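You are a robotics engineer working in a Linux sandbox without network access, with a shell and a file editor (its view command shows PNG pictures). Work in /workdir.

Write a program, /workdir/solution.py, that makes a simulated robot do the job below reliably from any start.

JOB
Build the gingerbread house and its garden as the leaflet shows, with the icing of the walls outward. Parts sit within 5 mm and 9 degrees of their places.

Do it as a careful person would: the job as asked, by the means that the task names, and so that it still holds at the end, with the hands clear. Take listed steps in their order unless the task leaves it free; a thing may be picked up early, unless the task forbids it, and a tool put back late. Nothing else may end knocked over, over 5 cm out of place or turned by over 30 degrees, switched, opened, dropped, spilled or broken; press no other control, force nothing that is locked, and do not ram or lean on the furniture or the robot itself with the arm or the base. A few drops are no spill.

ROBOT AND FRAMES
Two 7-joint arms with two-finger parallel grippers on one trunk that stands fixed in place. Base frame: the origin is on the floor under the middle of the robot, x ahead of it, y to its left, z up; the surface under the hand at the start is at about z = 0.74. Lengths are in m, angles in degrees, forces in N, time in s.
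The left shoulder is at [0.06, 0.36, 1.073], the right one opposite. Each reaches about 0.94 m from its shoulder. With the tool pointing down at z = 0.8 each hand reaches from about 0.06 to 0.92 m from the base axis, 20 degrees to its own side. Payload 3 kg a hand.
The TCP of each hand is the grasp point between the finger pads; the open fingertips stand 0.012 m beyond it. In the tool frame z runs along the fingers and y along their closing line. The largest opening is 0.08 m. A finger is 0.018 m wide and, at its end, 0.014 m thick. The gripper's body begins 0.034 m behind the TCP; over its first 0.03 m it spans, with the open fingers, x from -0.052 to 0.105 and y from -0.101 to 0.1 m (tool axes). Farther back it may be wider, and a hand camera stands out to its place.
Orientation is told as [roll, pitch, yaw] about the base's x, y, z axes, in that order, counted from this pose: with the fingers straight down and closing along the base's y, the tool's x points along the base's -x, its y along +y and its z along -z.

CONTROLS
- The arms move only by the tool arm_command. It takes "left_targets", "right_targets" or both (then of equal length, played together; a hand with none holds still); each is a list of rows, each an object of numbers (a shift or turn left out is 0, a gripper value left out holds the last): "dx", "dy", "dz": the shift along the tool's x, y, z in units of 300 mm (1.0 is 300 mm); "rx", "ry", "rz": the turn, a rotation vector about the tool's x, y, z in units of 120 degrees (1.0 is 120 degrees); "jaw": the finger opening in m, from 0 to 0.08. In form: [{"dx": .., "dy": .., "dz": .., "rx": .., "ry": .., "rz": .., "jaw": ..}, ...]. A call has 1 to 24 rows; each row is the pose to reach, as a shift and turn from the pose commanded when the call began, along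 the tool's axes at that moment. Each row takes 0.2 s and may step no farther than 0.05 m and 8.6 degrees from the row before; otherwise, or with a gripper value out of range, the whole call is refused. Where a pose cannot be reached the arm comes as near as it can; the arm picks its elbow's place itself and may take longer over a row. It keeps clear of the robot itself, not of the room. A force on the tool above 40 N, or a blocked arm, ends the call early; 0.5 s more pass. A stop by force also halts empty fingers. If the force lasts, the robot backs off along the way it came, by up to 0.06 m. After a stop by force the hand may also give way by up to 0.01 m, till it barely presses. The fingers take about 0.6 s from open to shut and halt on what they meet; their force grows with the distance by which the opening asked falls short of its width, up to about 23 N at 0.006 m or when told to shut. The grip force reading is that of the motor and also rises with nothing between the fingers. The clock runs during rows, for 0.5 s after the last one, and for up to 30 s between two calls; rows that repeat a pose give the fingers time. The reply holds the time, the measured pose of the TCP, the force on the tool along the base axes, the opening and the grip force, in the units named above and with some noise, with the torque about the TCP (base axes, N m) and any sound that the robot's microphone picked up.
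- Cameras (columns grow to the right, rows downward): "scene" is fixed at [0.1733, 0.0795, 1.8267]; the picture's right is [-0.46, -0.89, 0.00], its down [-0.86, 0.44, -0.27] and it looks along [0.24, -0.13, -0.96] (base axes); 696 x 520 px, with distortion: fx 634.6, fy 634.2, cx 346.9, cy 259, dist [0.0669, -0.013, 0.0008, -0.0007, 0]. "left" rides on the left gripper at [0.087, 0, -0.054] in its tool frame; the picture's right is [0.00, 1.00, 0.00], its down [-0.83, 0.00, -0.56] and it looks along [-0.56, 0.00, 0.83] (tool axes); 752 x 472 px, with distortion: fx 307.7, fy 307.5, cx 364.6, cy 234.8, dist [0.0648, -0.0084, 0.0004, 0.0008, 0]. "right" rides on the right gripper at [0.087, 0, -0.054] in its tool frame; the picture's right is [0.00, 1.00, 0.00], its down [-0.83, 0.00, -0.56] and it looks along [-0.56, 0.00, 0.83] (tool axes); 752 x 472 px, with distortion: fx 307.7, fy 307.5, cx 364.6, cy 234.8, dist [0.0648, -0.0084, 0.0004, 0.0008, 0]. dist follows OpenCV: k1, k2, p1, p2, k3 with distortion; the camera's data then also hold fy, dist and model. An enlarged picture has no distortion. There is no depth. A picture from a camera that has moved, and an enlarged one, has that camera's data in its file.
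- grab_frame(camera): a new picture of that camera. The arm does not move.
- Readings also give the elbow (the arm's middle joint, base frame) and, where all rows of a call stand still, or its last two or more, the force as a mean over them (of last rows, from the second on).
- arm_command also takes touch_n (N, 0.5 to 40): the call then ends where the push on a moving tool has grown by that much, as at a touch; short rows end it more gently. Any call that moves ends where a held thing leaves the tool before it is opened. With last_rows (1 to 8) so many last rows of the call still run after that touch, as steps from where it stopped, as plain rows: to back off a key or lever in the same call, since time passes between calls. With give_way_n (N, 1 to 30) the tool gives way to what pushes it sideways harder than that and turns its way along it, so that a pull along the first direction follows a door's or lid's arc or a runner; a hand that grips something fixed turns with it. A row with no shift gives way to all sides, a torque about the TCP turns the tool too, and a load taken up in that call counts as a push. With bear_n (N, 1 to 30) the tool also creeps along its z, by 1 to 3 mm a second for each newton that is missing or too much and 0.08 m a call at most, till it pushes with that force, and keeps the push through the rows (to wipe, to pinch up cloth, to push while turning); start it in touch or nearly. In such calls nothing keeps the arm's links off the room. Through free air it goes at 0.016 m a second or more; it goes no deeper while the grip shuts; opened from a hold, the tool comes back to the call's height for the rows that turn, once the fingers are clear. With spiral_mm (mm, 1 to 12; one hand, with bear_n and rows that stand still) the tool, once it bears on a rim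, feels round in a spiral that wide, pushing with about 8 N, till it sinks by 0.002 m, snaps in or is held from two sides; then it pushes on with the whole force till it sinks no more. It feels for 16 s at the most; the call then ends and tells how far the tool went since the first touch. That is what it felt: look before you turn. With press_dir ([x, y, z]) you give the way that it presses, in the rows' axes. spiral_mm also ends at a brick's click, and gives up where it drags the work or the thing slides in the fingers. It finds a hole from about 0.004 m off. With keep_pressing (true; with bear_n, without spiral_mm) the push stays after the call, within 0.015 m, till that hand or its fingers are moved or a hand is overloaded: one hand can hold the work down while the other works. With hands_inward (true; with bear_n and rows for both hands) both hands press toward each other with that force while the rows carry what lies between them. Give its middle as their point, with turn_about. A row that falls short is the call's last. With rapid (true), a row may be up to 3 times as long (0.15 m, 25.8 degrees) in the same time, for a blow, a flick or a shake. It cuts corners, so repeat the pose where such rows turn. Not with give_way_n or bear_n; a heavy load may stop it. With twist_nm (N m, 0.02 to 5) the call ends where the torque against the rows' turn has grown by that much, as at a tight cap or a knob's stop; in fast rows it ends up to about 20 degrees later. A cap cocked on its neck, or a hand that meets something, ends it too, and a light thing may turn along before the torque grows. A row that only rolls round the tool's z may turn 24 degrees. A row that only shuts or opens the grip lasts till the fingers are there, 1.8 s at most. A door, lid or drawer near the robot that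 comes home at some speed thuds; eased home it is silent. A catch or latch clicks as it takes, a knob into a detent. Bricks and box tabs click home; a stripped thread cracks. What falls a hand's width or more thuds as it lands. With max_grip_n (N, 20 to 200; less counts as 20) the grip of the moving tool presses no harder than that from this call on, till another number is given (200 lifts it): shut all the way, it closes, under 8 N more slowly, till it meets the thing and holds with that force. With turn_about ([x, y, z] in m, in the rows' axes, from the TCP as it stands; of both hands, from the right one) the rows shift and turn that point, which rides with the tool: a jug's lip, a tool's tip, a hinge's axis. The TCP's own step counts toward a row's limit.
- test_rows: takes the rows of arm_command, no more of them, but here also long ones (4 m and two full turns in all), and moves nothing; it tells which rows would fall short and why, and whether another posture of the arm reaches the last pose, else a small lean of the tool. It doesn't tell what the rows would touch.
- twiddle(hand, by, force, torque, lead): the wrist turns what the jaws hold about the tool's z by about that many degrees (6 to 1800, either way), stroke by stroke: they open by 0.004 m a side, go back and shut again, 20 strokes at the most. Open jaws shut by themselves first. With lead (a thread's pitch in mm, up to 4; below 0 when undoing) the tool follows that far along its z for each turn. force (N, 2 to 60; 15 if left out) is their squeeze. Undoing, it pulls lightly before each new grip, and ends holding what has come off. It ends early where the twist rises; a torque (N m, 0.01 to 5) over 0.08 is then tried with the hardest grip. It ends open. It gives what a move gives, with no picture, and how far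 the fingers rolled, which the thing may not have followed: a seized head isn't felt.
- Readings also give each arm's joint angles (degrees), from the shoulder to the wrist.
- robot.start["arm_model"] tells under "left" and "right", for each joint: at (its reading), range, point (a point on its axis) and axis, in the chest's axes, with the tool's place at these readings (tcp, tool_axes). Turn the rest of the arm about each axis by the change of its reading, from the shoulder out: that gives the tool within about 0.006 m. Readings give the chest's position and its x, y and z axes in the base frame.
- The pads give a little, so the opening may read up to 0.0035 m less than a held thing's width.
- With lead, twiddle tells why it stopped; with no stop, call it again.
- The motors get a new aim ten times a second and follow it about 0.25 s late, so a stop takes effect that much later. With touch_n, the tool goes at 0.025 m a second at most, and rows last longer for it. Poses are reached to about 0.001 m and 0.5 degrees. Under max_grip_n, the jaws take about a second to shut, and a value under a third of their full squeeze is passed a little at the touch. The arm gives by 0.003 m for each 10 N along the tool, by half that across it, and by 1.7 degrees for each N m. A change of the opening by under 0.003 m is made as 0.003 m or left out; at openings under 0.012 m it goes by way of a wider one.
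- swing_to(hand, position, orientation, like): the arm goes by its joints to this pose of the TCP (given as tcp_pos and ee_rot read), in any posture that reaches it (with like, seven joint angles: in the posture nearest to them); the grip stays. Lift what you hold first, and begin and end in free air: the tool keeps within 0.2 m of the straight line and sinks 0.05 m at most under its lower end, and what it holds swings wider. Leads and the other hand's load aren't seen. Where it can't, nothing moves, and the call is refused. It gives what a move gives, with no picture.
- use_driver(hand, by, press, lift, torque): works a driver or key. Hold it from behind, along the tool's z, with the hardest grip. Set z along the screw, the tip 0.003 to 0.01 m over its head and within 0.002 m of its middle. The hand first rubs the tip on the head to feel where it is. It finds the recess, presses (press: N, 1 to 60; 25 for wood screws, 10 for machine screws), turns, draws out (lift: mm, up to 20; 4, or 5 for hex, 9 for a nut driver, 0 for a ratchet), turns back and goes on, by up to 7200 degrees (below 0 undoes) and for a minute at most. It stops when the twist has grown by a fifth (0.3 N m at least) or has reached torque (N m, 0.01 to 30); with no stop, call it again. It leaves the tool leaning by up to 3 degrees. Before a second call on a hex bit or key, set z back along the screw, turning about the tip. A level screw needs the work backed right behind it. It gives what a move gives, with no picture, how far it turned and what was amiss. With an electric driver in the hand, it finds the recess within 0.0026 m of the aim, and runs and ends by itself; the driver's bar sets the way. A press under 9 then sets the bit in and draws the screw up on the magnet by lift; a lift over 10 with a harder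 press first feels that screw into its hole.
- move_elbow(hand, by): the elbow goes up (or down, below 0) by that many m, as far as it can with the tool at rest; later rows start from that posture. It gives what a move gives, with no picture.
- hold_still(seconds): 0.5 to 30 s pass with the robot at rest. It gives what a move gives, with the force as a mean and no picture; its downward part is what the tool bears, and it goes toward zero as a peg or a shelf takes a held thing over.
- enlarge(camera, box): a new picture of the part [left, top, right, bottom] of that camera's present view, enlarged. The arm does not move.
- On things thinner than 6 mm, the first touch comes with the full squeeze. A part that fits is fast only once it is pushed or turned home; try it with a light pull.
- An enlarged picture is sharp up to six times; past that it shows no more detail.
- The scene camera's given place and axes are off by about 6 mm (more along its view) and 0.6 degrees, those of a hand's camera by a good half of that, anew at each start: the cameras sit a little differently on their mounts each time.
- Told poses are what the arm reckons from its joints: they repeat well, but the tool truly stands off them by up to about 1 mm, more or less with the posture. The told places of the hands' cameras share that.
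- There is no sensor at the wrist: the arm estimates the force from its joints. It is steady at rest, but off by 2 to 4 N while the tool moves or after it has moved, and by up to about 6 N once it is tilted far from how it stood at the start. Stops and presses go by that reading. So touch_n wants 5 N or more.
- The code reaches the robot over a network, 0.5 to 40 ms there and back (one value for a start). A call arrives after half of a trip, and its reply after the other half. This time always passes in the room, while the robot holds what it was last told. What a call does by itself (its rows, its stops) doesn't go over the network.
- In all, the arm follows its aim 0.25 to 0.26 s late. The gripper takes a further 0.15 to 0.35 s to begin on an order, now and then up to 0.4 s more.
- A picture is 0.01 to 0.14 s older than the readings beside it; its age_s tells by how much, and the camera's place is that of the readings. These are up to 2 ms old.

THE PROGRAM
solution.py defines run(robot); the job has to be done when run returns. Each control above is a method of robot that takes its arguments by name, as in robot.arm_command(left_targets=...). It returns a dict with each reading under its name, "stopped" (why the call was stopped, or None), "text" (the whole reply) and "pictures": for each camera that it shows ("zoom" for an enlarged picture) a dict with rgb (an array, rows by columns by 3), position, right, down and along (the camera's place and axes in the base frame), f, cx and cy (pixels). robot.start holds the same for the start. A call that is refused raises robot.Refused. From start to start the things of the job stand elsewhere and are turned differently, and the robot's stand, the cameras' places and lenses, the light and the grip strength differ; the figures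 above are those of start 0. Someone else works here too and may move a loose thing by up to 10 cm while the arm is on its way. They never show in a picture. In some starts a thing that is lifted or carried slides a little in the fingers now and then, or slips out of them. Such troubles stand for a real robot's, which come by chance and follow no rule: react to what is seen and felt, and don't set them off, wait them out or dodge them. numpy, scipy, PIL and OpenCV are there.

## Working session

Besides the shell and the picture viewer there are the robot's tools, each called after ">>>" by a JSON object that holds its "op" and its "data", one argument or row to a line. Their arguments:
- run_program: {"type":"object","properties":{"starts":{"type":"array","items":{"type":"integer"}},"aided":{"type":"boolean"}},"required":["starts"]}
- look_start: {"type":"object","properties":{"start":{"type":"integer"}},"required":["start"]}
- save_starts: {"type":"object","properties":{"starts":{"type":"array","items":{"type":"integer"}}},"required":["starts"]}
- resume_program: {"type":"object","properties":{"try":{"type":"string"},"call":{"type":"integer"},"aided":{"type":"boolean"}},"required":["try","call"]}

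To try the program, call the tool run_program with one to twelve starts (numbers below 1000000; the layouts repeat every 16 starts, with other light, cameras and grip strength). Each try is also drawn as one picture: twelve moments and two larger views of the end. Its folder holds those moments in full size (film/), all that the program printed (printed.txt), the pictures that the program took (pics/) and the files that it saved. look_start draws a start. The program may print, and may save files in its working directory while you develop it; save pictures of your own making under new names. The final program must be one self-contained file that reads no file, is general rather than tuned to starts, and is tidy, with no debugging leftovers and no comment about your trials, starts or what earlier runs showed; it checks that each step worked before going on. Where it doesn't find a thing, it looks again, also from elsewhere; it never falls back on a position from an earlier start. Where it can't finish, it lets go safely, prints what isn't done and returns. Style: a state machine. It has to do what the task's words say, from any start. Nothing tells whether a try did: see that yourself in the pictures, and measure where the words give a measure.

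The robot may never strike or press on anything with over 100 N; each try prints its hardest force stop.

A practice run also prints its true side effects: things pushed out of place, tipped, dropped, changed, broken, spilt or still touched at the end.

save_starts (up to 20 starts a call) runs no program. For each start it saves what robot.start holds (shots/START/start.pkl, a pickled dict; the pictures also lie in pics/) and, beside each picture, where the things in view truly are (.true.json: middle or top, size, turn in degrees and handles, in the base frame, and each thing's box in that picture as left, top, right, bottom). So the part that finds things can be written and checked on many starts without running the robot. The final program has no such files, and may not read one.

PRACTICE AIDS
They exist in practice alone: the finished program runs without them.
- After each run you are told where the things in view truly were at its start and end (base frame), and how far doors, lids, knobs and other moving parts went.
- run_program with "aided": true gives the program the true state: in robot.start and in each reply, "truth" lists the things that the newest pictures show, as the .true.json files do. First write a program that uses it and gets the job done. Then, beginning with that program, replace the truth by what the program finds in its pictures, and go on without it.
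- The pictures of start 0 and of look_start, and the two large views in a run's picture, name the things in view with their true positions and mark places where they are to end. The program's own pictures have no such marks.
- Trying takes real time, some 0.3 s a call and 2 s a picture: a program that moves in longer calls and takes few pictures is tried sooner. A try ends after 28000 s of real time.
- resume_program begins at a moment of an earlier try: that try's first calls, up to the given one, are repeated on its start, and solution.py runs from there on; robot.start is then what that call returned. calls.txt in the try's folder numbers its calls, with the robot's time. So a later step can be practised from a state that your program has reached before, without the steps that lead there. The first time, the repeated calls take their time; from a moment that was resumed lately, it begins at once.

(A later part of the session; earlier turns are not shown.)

```bash
cd /workdir && wc -l dev/src/*.py && cat dev/src/40_parts.py dev/src/60_plan.py
```

```text
    92 dev/src/10_geometry.py
   195 dev/src/20_shapes.py
   324 dev/src/30_vision.py
    90 dev/src/35_search.py
   215 dev/src/40_parts.py
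   213 dev/src/50_arm.py
   337 dev/src/60_plan.py
   504 dev/src/65_world.py
   459 dev/src/70_job.py
  2429 total


# ---------------------------------------------------------------------------------------- parts

Hold = namedtuple("Hold", "tool width cost")
Kind = namedtuple("Kind", "name shape holds spins depth drops rests layings", defaults=(None,))
Step = namedtuple("Step", "kind goal entry_turn aside", defaults=(0, 0))


def distance_to(bodies, points):
    """How far the points stay from the bodies, at the least; below zero where they reach into them."""
    return min((moved(inverse(body.pose), points) @ planes[:, :3].T + planes[:, 3]).max(1).min()
               for body in bodies for planes in body.shape.planes)


def hand_bodies(tool, opening):
    return [Body(PALM, tool)] + [Body(FINGER, tool @ side @ frame((0, opening / 2, 0))) for side in (np.eye(4), HALF_TURN)]


def holds(shape, width, places, tilts=(0,), plane=np.eye(4), contact=None):
    """Poses of the tool in the part's frame, closing along the y of the plane.

    Places are (x, z, cost) in that plane.  With a line of contact, a hold costs more the less of it the pads cover.
    """
    found = []
    for (x, z, cost), tilt, side in itertools.product(places, tilts, (np.eye(4), HALF_TURN)):
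        tool = plane @ frame((x, 0, z), ry=tilt) @ DOWN @ side
        covered = 12.0
        if contact is not None:
            line = moved(inverse(tool) @ plane, np.linspace(*contact, 21))
            covered = ((np.abs(line[:, 0]) < 8.5) & (np.abs(line[:, 2] - 2.5) < 9)).mean() * norm(line[0] - line[-1])
        palm, *fingers = hand_bodies(tool, width + 5)
        if covered > 3.5 and distance_to([palm], shape.skin) > 5 and distance_to(fingers, shape.skin) > 1:
            found.append(Hold(tool, width, cost + 2.5 * ramp(covered, 10, 3)))
    return found


def both_ways(shape, width, places, tilts, plane, contact=None):
    """Like holds, and the same mirrored in x."""
    return [hold for sign in (1, -1) for hold in holds(
        shape, width, [(sign * x, z, cost) for x, z, cost in places], [sign * tilt for tilt in tilts], plane, contact)]


@cache
def chance_holds(shape):
    """Holds between opposite faces, drawn at random, for a part that lies so that none of its own holds will do."""
    random, count, found = np.random.default_rng(0), 24000 // len(shape.spins), []
    faces = np.vstack([hull.points[hull.simplices] for hull in shape.hulls])
    areas = norm(np.cross(faces[:, 1] - faces[:, 0], faces[:, 2] - faces[:, 0]))
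    index = random.choice(len(faces), count, p=areas / areas.sum())
    points = np.einsum("sc,sck->sk", random.dirichlet((1, 1, 1), count), faces[index])
    normals = np.vstack([hull.equations[:, :3] for hull in shape.hulls])[index]
    enter, leave = np.swapaxes([crossing(planes, points, normals) for planes in shape.planes], 0, 1)
    near, far = np.where(enter < leave, enter, 0).min(0), np.where(enter < leave, leave, 0).max(0)
    for middle, closing, width in zip(points + normals * (near + far)[:, None] / 2, normals, far - near):
        tool, across = np.eye(4), unit(np.cross(closing, random.normal(size=3)))
        tool[:3, :3], on_pad = np.c_[across, closing, np.cross(across, closing)], random.uniform((-6, 0, -2), (6, 0, 9.5))
        tool[:3, 3] = middle - tool[:3, :3] @ on_pad
        x, y, z = moved(inverse(tool), shape.skin).T
        if 3 < width < 72 and z.min() > -29 and not (np.abs(y[(np.abs(x) < 10) & (z < 15)]) > width / 2 + 1.2).any():
            lever = norm(np.cross(shape.core.mean(0) - middle, closing))
            found.append(Hold(tool, width, 1 + lever / 20 + 2 * ramp(on_pad[2], 6.5, 9.5) + ramp(abs(on_pad[0]), 3, 6)))
    return found


def resting(shape, pose):
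    """The pose, raised or lowered so that the shape touches the ground."""
    return raised(pose, -moved(pose, shape.corners)[:, 2].min())


def gumdrop_kind(name, shape):
    """A gumdrop that is laid down aslant falls on its foot, or else on its side."""
    axis = ((0, 0, 1), (0, 0, 16))
    grips = (holds(shape, 17.5, [(x, z, x / 8) for x in (0, 4) for z in (15, 18, 21)], (0,), contact=axis)
             + holds(shape, 17.5, [(x, z, x / 20) for x in (0, 4, 7) for z in (15, 18, 21)], (20, 30, 36, 42, 48), contact=axis)
             + holds(shape, 17.5, [(7.5, z, 0.3) for z in (9, 12, 15)], (42, 48, 55, 62, 70, 90, 135), contact=axis)
             + holds(shape, 17.5, [(9.5, 14, 0.8)], (55, 62, 70), contact=axis)
             + holds(shape, 17.5, [(0, 2, 0.5), (4, 2, 1)], (135, 155, 180), contact=axis)
             + holds(shape, 20, [(x, 6, 1) for x in (0, 4)], plane=frame((0, 0, 10), rx=90)))
    return Kind(name, shape, grips, shape.spins, 6, ((0.8, 0), (2, 0.3), (3.5, 1.5)),
                *([resting(shape, frame(ry=tilt)) for tilt in tilts] for tilts in ((0, 91.8, 180), (0, 24, 91.8, 130))))


ONE_WAY = np.eye(4)[None]
ACROSS = frame(rz=90)
SLOT_DROPS = ((1.5, 0), (5, 0.3), (8, 0.8))
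RETURN_DROPS = ((0.8, 0), (4, 1), (8, 2))
LYING_PLATE = (frame((0, 0, 4), rx=90), frame((0, 0, 4), rx=-90))


def plate_kind(name, shape, heights, foot, tilts=(0,), spins=ONE_WAY, depth=14, drops=SLOT_DROPS):
    """A plate is held by its faces at one of the heights; if it has fallen over, by its foot's width and height."""
    grips = holds(shape, 8, [(0, z, 0.4 * rank) for rank, z in enumerate(heights)], tilts)
    grips += both_ways(shape, foot[0], [(9.5, foot[1], 0), (11, foot[1], 1.5)], (90,), ACROSS)
    return Kind(name, shape, grips, spins, depth, drops, LYING_PLATE)


FRONT_GABLE = plate_kind("front gable", GABLE, (70, 76), (60, -11.5), (0, 15, -15))
BACK_GABLE = FRONT_GABLE._replace(name="back gable")
SIDE_WALL = plate_kind("side wall", WALL, (44, 48, 52), (48, -11.5))
TREE_FOOT = plate_kind("lower tree half", LOWER_TREE, (38, 42, 48), (28, -11.5), (0, 15, -15), LOWER_TREE.spins)
TREE_TOP = plate_kind("upper tree half", UPPER_TREE, (62, 65, 68, 71, 74), (62, 1), (0, 15, -15), UPPER_TREE.spins, 33,
                      ((5, 0), (9, 0.2), (13, 0.4), (17, 0.8), (21, 1.5)))
FENCE_PANEL = plate_kind("fence", FENCE, (18, 22, 26, 29, 32), (44, -11.5), (0, 15, -15, 30, -30, 45, -45))
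ROOF_PANEL = Kind("roof panel", ROOF,
                  holds(ROOF, 20, [(0, 22, 0)]) + holds(ROOF, 20, [(0, 22, 1)], plane=ACROSS)
                  + holds(ROOF, 20, [(0, 24, 1.2)], (18, -18, 35, -35)),
                  ROOF.spins, 0, ((2.0, 0),), (frame(),), [resting(ROOF, frame(rx=tilt)) for tilt in (0, 25, 50, 70)])
SUGAR_STICK = Kind("sugar stick", STICK,
                   holds(STICK, 14, [(x, z, cost + abs(z) / 25) for x, cost in ((6, 0), (7.5, 0.6), (9, 2))
                                     for z in (0, -20, 20, -40, 40)], (90,))
                   + holds(STICK, 14, [(9.5, z, 1.5 + abs(z) / 25) for z in (0, -20, 20, -40, 40)], (62, 118)),
                   STICK.spins, 0, ((2.5, 0), (4.5, 0.4), (6.5, 1.5)), (frame((0, 0, 7), ry=90),))
CANDY_CANE = Kind("candy cane", CANE,
                  holds(CANE, 9.8, [(4, 48, 0), (8, 54, 0.1), (12, 55, 0.3), (17, 54, 0.5), (12, 60, 0.9)], (0, 15, -15, 30, -30))
                  + both_ways(CANE, 33.8, [(0, 47, 0.5)], (10, 20, 30), frame((12, 0, 0), rz=90))
                  + both_ways(CANE, 33.8, [(8.5, 44, 2), (11.5, 45, 3)], (45, 90), frame((12, 0, 0), rz=90))
                  + both_ways(CANE, 9.8, [(8.7, z, 2.5) for z in (-6, 10, 24)], (90,), ACROSS),
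                  ONE_WAY, 14, SLOT_DROPS, (frame((0, 0, 4.9), rx=90), frame((0, 0, 4.9), rx=-90)))
LOLLY = Kind("lollipop", LOLLIPOP,
             holds(LOLLIPOP, 10, [(0, 3, 0), (4, 4, 0.3), (-4, 4, 0.3)], (0, 20, -20, 35, -35, 50, -50, 65, -65, 80, -80))
             + both_ways(LOLLIPOP, 29.3, [(0, 0, 0), (9, 0, 0), (11.7, 1, 0), (11.7, 2.5, 0)], (40, 50, 60, 90), ACROSS,
                         ((-5, 0, 0), (5, 0, 0)))
             + [hold for turn, aside in ((25, 0), (45, 1), (60, 5)) for sign in (1, -1)
                for hold in both_ways(LOLLIPOP, 29.3, [(9, aside, 0.5 + aside / 4)], (90,), frame(ry=sign * turn) @ ACROSS)]
             + [hold for roll in (79, 90, 101)
                for hold in both_ways(LOLLIPOP, 4.4, [(9.5, z, 1.5) for z in (-27, -38, -48)], (90,), frame(rz=roll))],
             LOLLIPOP.spins, 14, ((0, 0), (4, 1), (8, 2)), (frame((0, 0, 5), rx=90), frame((0, 0, 15), ry=77.2)))
RED_DROP = gumdrop_kind("red gumdrop", RED_GUMDROP)
GREEN_DROP = gumdrop_kind("green gumdrop", GREEN_GUMDROP)

# The steps of the leaflet, in the base's frame: x to the right as seen from the garden, y to the back.
# The icing of a plate is on its -y face.  A side wall comes down askew, since it only just fits between the gables.
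# A roof panel is let go a little nearer to the ridge, from where it slides against the lips of the gables.
STEPS = [Step(FRONT_GABLE, frame((0, -16, 0))), Step(BACK_GABLE, frame((0, 76, 0), rz=180)),
         Step(SIDE_WALL, frame((42, 30, 0), rz=90), 28), Step(SIDE_WALL, frame((-42, 30, 0), rz=-90), 28),
         Step(ROOF_PANEL, frame((-30.7, 30, 75.1), ry=-35), aside=2.2),
         Step(ROOF_PANEL, frame((30.7, 30, 75.1), ry=35), aside=-2.2),
         Step(SUGAR_STICK, frame((0, 30, 102), rx=90)),
         Step(TREE_FOOT, frame((108, 44, 0))), Step(TREE_FOOT, frame((-108, 44, 0))),
         Step(TREE_TOP, frame((108, 44, 0), rz=90)), Step(TREE_TOP, frame((-108, 44, 0), rz=90)),
         Step(LOLLY, frame((-116, -38, 44.3))),
         Step(CANDY_CANE, frame((-62, -52, 0), rz=180)), Step(CANDY_CANE, frame((62, -52, 0))),
         Step(RED_DROP, frame((-21, -52, -6))), Step(GREEN_DROP, frame((21, -52, -6))),
         Step(GREEN_DROP, frame((-21, -90, -6))), Step(RED_DROP, frame((21, -90, -6))),
         Step(FENCE_PANEL, frame((98, -90, 0))), Step(FENCE_PANEL, frame((-98, -90, 0)))]
PEGGED = (CANDY_CANE, LOLLY)
HOUSE = (0, 30, 0)

# Where the kit keeps its parts, in the frames of the rack and of the board.  Parts with no place lie loose.
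RACK_PARTS = [(FRONT_GABLE, frame((42, 55, 0))), (BACK_GABLE, frame((-42, 110, 0))),
              (TREE_TOP, frame((70, 110, -14))), (TREE_TOP, frame((-70, 55, -14)))]
RACK_PARTS += [(kind, frame((x, y, 0))) for kind, y in ((SIDE_WALL, 0), (TREE_FOOT, -55), (FENCE_PANEL, -110))
               for x in (53, -53)]
BOARD_PARTS = [(CANDY_CANE, frame((-80, -65.5, 0), ry=3)), (CANDY_CANE, frame((56, -65.5, 0), ry=3)),
               (ROOF_PANEL, None), (ROOF_PANEL, None), (SUGAR_STICK, None), (LOLLY, frame((0, -65.5, 44.8))),
               (RED_DROP, None), (RED_DROP, None), (GREEN_DROP, None), (GREEN_DROP, None)]


class Part(Body):
    """A part of the kit: where it is believed to be, the slab that it stands in and the step that it has done."""

    def __init__(self, kind, slab, pose):
        super().__init__(kind.shape, pose)
        self.kind, self.slab, self.step, self.detours = kind, slab, None, 0

    @property
    def marks(self):
        return moved(self.pose, self.shape.core)

    @property
    def foot(self):
        """The end of the part that goes into a hole; else its middle."""
        return moved(self.pose, (0, 0, self.shape.corners[:, 2].min())) if self.kind.depth else self.centre

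    @property
    def mouth(self):
        """The part's axes, at the height of the top of the slab that it stands in."""
        return shifted(self.pose, self.pose[:3, 2] * (self.slab.pose[2, 3] - self.pose[2, 3]))

    @property
    def pegged(self):
        return any(self.kind is kind for kind in PEGGED)

    def tipped(self, share):
        """The part's pose on the ground at the origin, when it has fallen by a share of the way to its nearest rest."""
        ups = (np.array(self.kind.rests)[:, None] @ self.kind.spins)[..., 2, :3].reshape(-1, 3) @ self.pose[:3, :3].T
        turn = Rotation.align_vectors([UP], [UP + share * (ups[np.argmax(ups[:, 2])] - UP)])[0].as_rotvec(degrees=True)
        return resting(self.kind.shape, twist(np.r_[0, 0, 0, turn]) @ shifted(self.pose, -self.marks.mean(0)))

    def layings(self):
        """The poses in which the part may be laid down: those of its kind, then ones from which it falls to rest."""
        return [*(self.kind.layings or self.kind.rests), *map(self.tipped, (0.65, 0.35, 0))]


def refine(kind, pose, views, scene, floor, again=True):
    """The best fit of a loose part near a pose; where the part could rest flat on the ground, that is preferred."""
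    shape, free = kind.shape, fit(Body(kind.shape, pose), views, scene)
    turn, sink, doubt = (181, 15, 0.2) if shape.radius < 20 else (25, 7, 0.05)
    centre, rests, scores = moved(free.pose, shape.centre), [], [(free.quality - doubt, free)]
    options = [frame(rz=yaw) @ rest for rest in kind.rests for yaw in range(0, 360, 5)]
    for rest in sorted(options, key=lambda option: difference(shape, option, free.pose)[1]):
        if difference(shape, rest, free.pose)[1] < turn and all(difference(shape, rest, old)[1] > 40 for old in rests):
            rests.append(rest)
    for rest, level in itertools.product(rests, np.unique(floor(centre + box((-4, 4), (-4, 4), (0,))))):
        middle = moved(rest, shape.centre)
        if abs(level + middle[2] - centre[2]) < sink:
            rest = shifted(rest, np.r_[centre[:2] - middle[:2], level])
            found = fit(Body(shape, rest), views, scene, (5, 5, 0.6, 0.3, 0.3, 25), (5, 3.5, 2, 1.5),
                        frame(moved(rest, shape.centre)))
            scores.append((found.quality - 0.1 * (rest[2, 2] < -0.9), found))
    best = max(scores, key=lambda pair: pair[0])[1]
    if again and difference(shape, best.pose, free.pose)[0] > 2.5:
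        return refine(kind, best.pose, views, scene, floor, False)
    return best


# ------------------------------------------------------------------------------------- planning

# The room left between the part and each open finger, how far the tool stands off the part's middle, and the cost.
# A loose part in a tight place may be gripped off its middle: the fingers nudge it there.
GAPS = ((7, 0, 0), (4, 0, 0.4), (2.5, 0, 1.2))
NUDGES = ((4, 2.8, 1.8), (4, -2.8, 1.8), (3, 4, 3.5), (3, -4, 3.5))

Stance = namedtuple("Stance", "cost tool way gap drop joints", defaults=(0, 0, None))
Plan = namedtuple("Plan", "cost arm hold pick target relay", defaults=(None,))
Drag = namedtuple("Drag", "arm stance shift")
Relay = namedtuple("Relay", "tool joints onward")


class Relief:
    """The height of the scene over each square millimetre.  A hand clear of it is also clear on its way up.

    That way is given as the shift for each millimetre of height; it may lean, to lead out from under the eaves.
    """

    CORNER, SIZE = np.array([100, -850]), (1700, 950)
    MARGINS = (0.6, 1, 2, 3, 5, 8, 24)
    FINGERS = np.vstack([moved(body.pose, FINGER.skin) for body in hand_bodies(np.eye(4), 0)[1:]])
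    SIDES = np.repeat([0.5, -0.5], len(FINGER.skin))

    def __init__(self, bodies, table, way=UP):
< truncated lines 254-298 >
..._to(widths, len(tools)), np.zeros(len(tools)), {}
        index = np.flatnonzero((tools[:, 2, 2] < -0.35) & (np.abs(tools[:, 2, 1]) < 0.62))
        least[index[self.clearance(moved(raised(tools[index], drops[-1][0]), PALM.skin[::9]), 0.6) > 0]] = np.inf
        for (drop, drop_cost), (gap, aside, gap_cost) in itertools.product(drops, gaps):
            index = np.flatnonzero(least > drop_cost + gap_cost)
            if not index.size:
                continue
            poses, openings = tools[index] @ frame((0, aside, 0)), widths[index] + 2 * gap
            room = self.hand_clearance(raised(poses, drop), openings)
            askew = (np.abs(poses[:, :3, 1] @ self.way) > 0.08) & (room > 0)
            if askew.any():
                room[askew] = np.minimum(room[askew], self.hand_clearance(
                    backed_off(raised(poses[askew], drop), self.way), openings[askew]))
            if turn is not None:
                room = np.minimum(room, self.hand_clearance(turn @ poses, widths[index]))
            for k, pose, cost in zip(index, poses, tightness(room) + drop_cost + gap_cost):
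                if cost < least[k]:
                    least[k] = cost
                    best[k] = Stance(cost + (angle(pose[:3, 2], -UP) / 50) ** 2 + norm(self.way - UP), pose, self.way, gap, drop)
        return sorted(best.items(), key=lambda entry: entry[1].cost)

    def pickings(self, part, grips):
        """Those of the holds by which the part can be taken where it is, each with its stances."""
        poses, found = levelled(part.kind, part.pose) @ part.kind.spins, {}
        tools = (poses @ np.reshape([hold.tool for hold in grips], (-1, 1, 4, 4))).reshape(-1, 4, 4)
        widths = np.repeat([hold.width for hold in grips], len(poses))
        for k, stance in self.stances(tools, widths, ((0, 0),), GAPS if part.slab else GAPS + NUDGES):
            found.setdefault(k // len(poses), []).append(stance)
        return [(grips[k], stances) for k, stances in found.items()]

    def placings(self, kind, grip, width, target):
        """The stances for setting down a part that is held with the tool at grip in its frame."""
        key = grip.tobytes(), target
            tools, turn = levelled(kind, target.pose) @ kind.spins @ grip, target.entry if target.turn else None
            self.known[key] = [stance for _, stance in self.stances(tools, width, target.drops, GAPS, turn)]

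    def crowding(self, points, floor):
        """How closely things stand round the points; the farther off they are, the taller they have to be to count."""
        ring = turned([(radius, 0) for radius in (10, 20, 35, 60, 90)], 12)
        return ramp(self.height(points[:, None] + ring) - floor - norm(ring) / 2, -8, 8).mean()


def tightness(room):
    """The cost of passing things at this distance."""
    return np.where(room >= 0.9, 6 / np.maximum(room, 0.9) - 0.75, np.inf)


def backed_off(tool, way):
    """The tool drawn back from a grip, as nearly along the way up as the open fingers allow."""
    closing = tool[..., :3, 1]
    return shifted(tool, 18 * unit(way - closing * (closing @ way)[..., None]))


def pressings(part):
    """Poses of the tool, drawn at random, with the shut fingers just over a level spot of the part; and their costs."""
    random, own = np.random.default_rng(0), Relief([part], 0)
    yaws, tilts, rolls = random.uniform((0, 0, 0), (360, 60, 360), (3000, 3)).T
    turns = Rotation.from_euler("ZYZ", np.c_[yaws, tilts, rolls], degrees=True).as_rotvec(degrees=True)
    tools = twist(np.c_[random.choice(part.marks, len(turns)), turns]) @ DOWN @ frame((0, 0, -12))
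    fingers = moved(tools, Relief.FINGERS)
    gaps = np.array([fingers[..., 2] - own.height(fingers + miss) for miss in [0 * UP, *turned([(2.5, 0)], 4)]])
    levers = norm((fingers[np.arange(len(tools)), gaps[0].argmin(1)] - part.marks.mean(0))[:, :2])
    tools = shifted(tools, np.outer(-gaps[0].min(1), UP))
    costs = levers / 12 + 1.5 * np.ptp(gaps.min(2), axis=0) + (tilts / 45) ** 2
    good = (costs < 7) & (own.clearance(moved(tools, PALM.skin[::9]), 3) >= 3)
    return tools[good], costs[good]


class Planner:
    """Chooses postures, grips, ways and viewpoints for an arm among the things of a scene."""

    BALL = unit(np.vstack([turned([(1, 0), (0.8, -0.6), (0.4, -0.9)], 8), -UP]))
    HAND = np.array([(0, -65, -70), (0, 0, -70), (0, 65, -70), (85, 0, -65), (0, 0, 0), (0, 0, 55.0)])
    LIFTS = (0, 35, 70, 110, 160, 220, 290)
    WAYPOINTS = ((430, 330, 1130, 0), (350, 540, 1120, 20), (480, 150, 1120, -45), (480, 300, 1080, 80), (420, 300, 1100, -100))

    def __init__(self, arm, relief):
        self.arm, self.chain, self.relief, self.known = arm, arm.chain, relief, {}
        self.others = None

    def hand_points(self):
        """Points on the hand and on what it holds, in the tool's frame."""
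        load = [Body(self.arm.load.kind.shape, self.arm.held)] if self.arm.load else []
        return np.vstack([moved(body.pose, body.shape.skin[::2]) for body in hand_bodies(np.eye(4), self.arm.opening) + load])

    def outline(self, chain, joints):
        """The balls of an arm and of its hand."""
        centres, radii = chain.spheres(joints)
        return (np.concatenate([centres, moved(chain.forward(joints)[0], self.HAND)], 1),
                np.r_[radii, 55, 55, 55, 35, 55, 55])

    def slack(self, joints, of_other=False):
        """By how much the arm in each posture keeps farther than it must off the scene, the trunk and the other arm."""
        centres, radii = self.outline(self.chain, joints)
        points = (centres[:, :7, None] + radii[:7, None, None] * self.BALL).reshape(len(joints), -1, 3)
        slacks = [self.relief.clearance(points) - 8, (norm(centres[..., :2]) - radii - 130).min(1),
                  (centres[:, 4:, 0] - radii[4:] - 110).min(1)]
        if of_other:
            other = self.arm.other
            others, sizes = self.outline(other.chain, other.joints[None] if self.others is None else self.others)
            slacks.append((norm(centres[:, None, :, None] - others[:, None]) - radii[:, None] - sizes - 25).min((1, 2, 3)))
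        return np.minimum(np.array(slacks).T, 0)

    def posture(self, tool, lift=0.0, of_other=False):
        """The cost and the joint angles of the best posture for the pose from which the tool can also rise, or None."""
        joints, reached = self.chain.solve(tool, np.vstack([self.chain.SEEDS, self.arm.joints]), True)
        joints = joints[reached & ~self.slack(joints, of_other).any(1)]
        costs = self.chain.strain(joints) + norm(joints - self.arm.joints) / 400
        for k in np.argsort(costs)[:4]:
            above = self.chain.follow(joints[k], raised(tool, lift)) if lift else joints[k]
            if above is not None:
                return costs[k] + max(self.chain.strain(above) - self.chain.strain(joints[k]), 0), joints[k]
        return None

    def best_stance(self, stances, bound=np.inf):
        """The stance that is cheapest with its posture and the mishaps near it counted, or None."""
        best = None
        for stance in stances:
            if stance.cost >= bound:
                break
            tool = raised(stance.tool, stance.drop)
            key = tuple(np.round(np.r_[tool[:3, :3].ravel() * 12, tool[:3, 3] / 60]))
                self.known[key] = self.posture(tool, 90)
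            if self.known[key]:
                mishaps = sum(norm(offset(tool, other) / (30, 30, 30, 25, 25, 25)) < 1 for other in self.arm.mishaps)
                cost = stance.cost + 0.5 * self.known[key][0] + 2.5 * mishaps
                joints = self.chain.follow(self.known[key][1], tool) if cost < bound else None
                if joints is not None and all(self.chain.follow(joints, raised(tool, lift)) is not None for lift in (50, 90)):
                    bound, best = cost, stance._replace(cost=cost, joints=joints)
        return best

    def plan(self, kind, pickings, target, bound=np.inf):
        """The cheapest way to bring a part to the target with one of the holds by which it can be taken, or None."""
        options, best = [], None
        for hold, pick in pickings:
            if hold.cost + pick[0].cost < bound and (place := self.relief.placings(kind, hold.tool, hold.width, target)):
                options.append((hold.cost + pick[0].cost + place[0].cost, hold, pick, place))
        for least, hold, pick, place in sorted(options, key=lambda option: option[0]):
            if least >= bound:
                break
            pick = self.best_stance(pick, bound - hold.cost - place[0].cost)
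            place = pick and self.best_stance(place, bound - hold.cost - pick.cost)
            if place:
                bound = hold.cost + pick.cost + place.cost
                best = Plan(bound, self.arm, hold, pick, target)
        return best

    def way(self, origin, goal):
        """From one posture to another: how far to rise first, and the postures before and after the swing; or None."""
        points = self.hand_points()

        def ends(joints):
            tool = self.chain.forward(joints[None])[0][0]
            for lift in self.LIFTS:
                joints = self.chain.follow(joints, raised(tool, lift)) if lift else joints
                if joints is None:
                    return
                if self.relief.clearance(moved(raised(tool, lift), points), 24) >= 18:
                    yield lift, joints

        least = np.minimum(1.2 * self.slack(origin[None], True), (0, -20, -20, 0))
        for (rise, start), (_, end) in sorted(itertools.product(ends(origin), ends(goal)), key=lambda p: p[0][0] + p[1][0]):
            path = np.linspace(start, end, 5 + int(np.abs(end - start).max() / 2.5))
            if ((self.relief.clearance(moved(self.chain.forward(path)[0], points), 24) >= 15).all()
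                    and (self.slack(path, True) >= least).all()):
                return rise, start, end
        return None

    def routes(self, goal):
        """The chains of ways that lead to a posture: the direct one, and those by way of a high pose."""
        if direct := self.way(self.arm.joints, goal):
            yield [direct]
        for x, y, z, yaw in self.WAYPOINTS:
            if via := self.posture(frame((x, y * self.arm.side, z), rz=yaw * self.arm.side) @ DOWN, of_other=True):
                if (second := self.way(via[1], goal)) and (first := self.way(self.arm.joints, via[1])):
                    yield [first, second]

    def legs(self, start, end):
        """The postures at which to break a swing so that the tool keeps near straight lines."""
        places = self.chain.forward(np.linspace(start, end, 9))[0][:, :3, 3]
        bow = norm(places - np.linspace(places[0], places[-1], 9)).max()
        if bow < 110 and places[:, 2].min() > places[[0, -1], 2].min() - 25 and np.abs(end - start).max() < 130:
            return [end]
        return self.legs(start, (start + end) / 2) + self.legs((start + end) / 2, end)

    def travel(self, goal, route):
        """Brings the tool to the goal: up, across by swings of the joints, and down.  Returns whether it could."""
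        for rise, start, end in route:
            if rise:
                self.arm.move(raised(self.arm.tool, rise))
            if not all(self.arm.swing(posture) for posture in self.legs(start, end)):
                return False
        if norm(offset(self.arm.tool, goal)) <= 6:
            return True
        if not self.arm.glide(goal, 5.0, touch=12):
            raise Setback(f"the {self.arm.name} hand met something on its way")
        return self.arm.stands_at(goal)

    def go(self, tool):
        """Travels to a pose in the best posture for it, if need be from higher up.  Returns whether there was a way."""
        for rise in (0, 60, 120) if (posture := self.posture(tool, of_other=True)) else ():
            if rise and self.arm.tool[2, 3] < tool[2, 3] + 200:
                self.arm.glide(raised(self.arm.tool, rise), 10)
            if self.visit([(tool, posture[1])]):
                return True
        return False

    def visit(self, stops):
        """Travels to the first of some poses with postures to which there is a way.  Returns whether there was one."""
        return any(self.travel(tool, route) for tool, joints in stops[:5] for route in self.routes(joints))

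    def aimed(self, point, distance, yaw, slant):
        """The tool's pose at which its camera looks at the point, from a slant off the vertical."""
        tool = frame(ry=angle(self.arm.mount[:3, 2], UP) - slant, rz=yaw) @ DOWN
        camera = tool @ self.arm.mount
        return shifted(tool, point - distance * camera[:3, 2] - camera[:3, 3])

    def viewpoints(self, point, distances, slants, worth, yaws=range(0, 360, 30)):
        """Reachable poses for a look at the point, with their postures, the best first by what each camera is worth."""
        tools = np.array([self.aimed(point, *choice) for choice in itertools.product(distances, yaws, slants)])
        tools = tools[self.relief.clearance(moved(tools, self.hand_points()), 24) >= 20]
        costs = [norm(tool[:3, 3] - point) / 250 - worth(self.arm.camera(tool)) for tool in tools]
        found = []
        for k in np.argsort(costs):
            if len(found) > 2 and costs[k] > found[0][0]:
                break
            if posture := self.posture(tools[k], of_other=True):
                found = sorted(found + [(costs[k] + 0.25 * posture[0], tools[k], posture[1])], key=lambda entry: entry[0])
        return [entry[1:] for entry in found]


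def levelled(kind, pose):
    """The pose; of a round part, the one of its equal poses in which its y axis lies level."""
    if len(kind.spins) <= 2 or abs(pose[2, 2]) > 0.99:
        return pose
    return pose @ frame(rz=heading(pose[2, :2]))


class Target:
    """Where to set a part down: its pose, the slab that takes it, how deep it goes in and how high it may be let go.

    A target with a step is the part's place in the house.
    """

    def __init__(self, pose, slab=None, depth=0, drops=((0.8, 0), (2, 1), (4, 2)), step=None):
        self.slab, self.depth, self.drops, self.step = slab, depth, drops, step
        self.local = inverse(slab.pose) @ pose if slab else pose
        self.turn = step.entry_turn if step else 0

    @property
    def pose(self):
        return self.slab.pose @ self.local if self.slab else self.local

    @property
    def mouth(self):
        """The point over the target at the height of its slab's top."""
        return np.r_[self.pose[:2, 3], self.slab.pose[2, 3]]

    @property
    def entry(self):
        """The motion that lifts the part from its place to where it is turned straight on its way down."""
        middle = frame(self.pose[:3, 3])
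        return raised(middle @ frame(rz=self.turn), self.depth + 12) @ inverse(middle)
```

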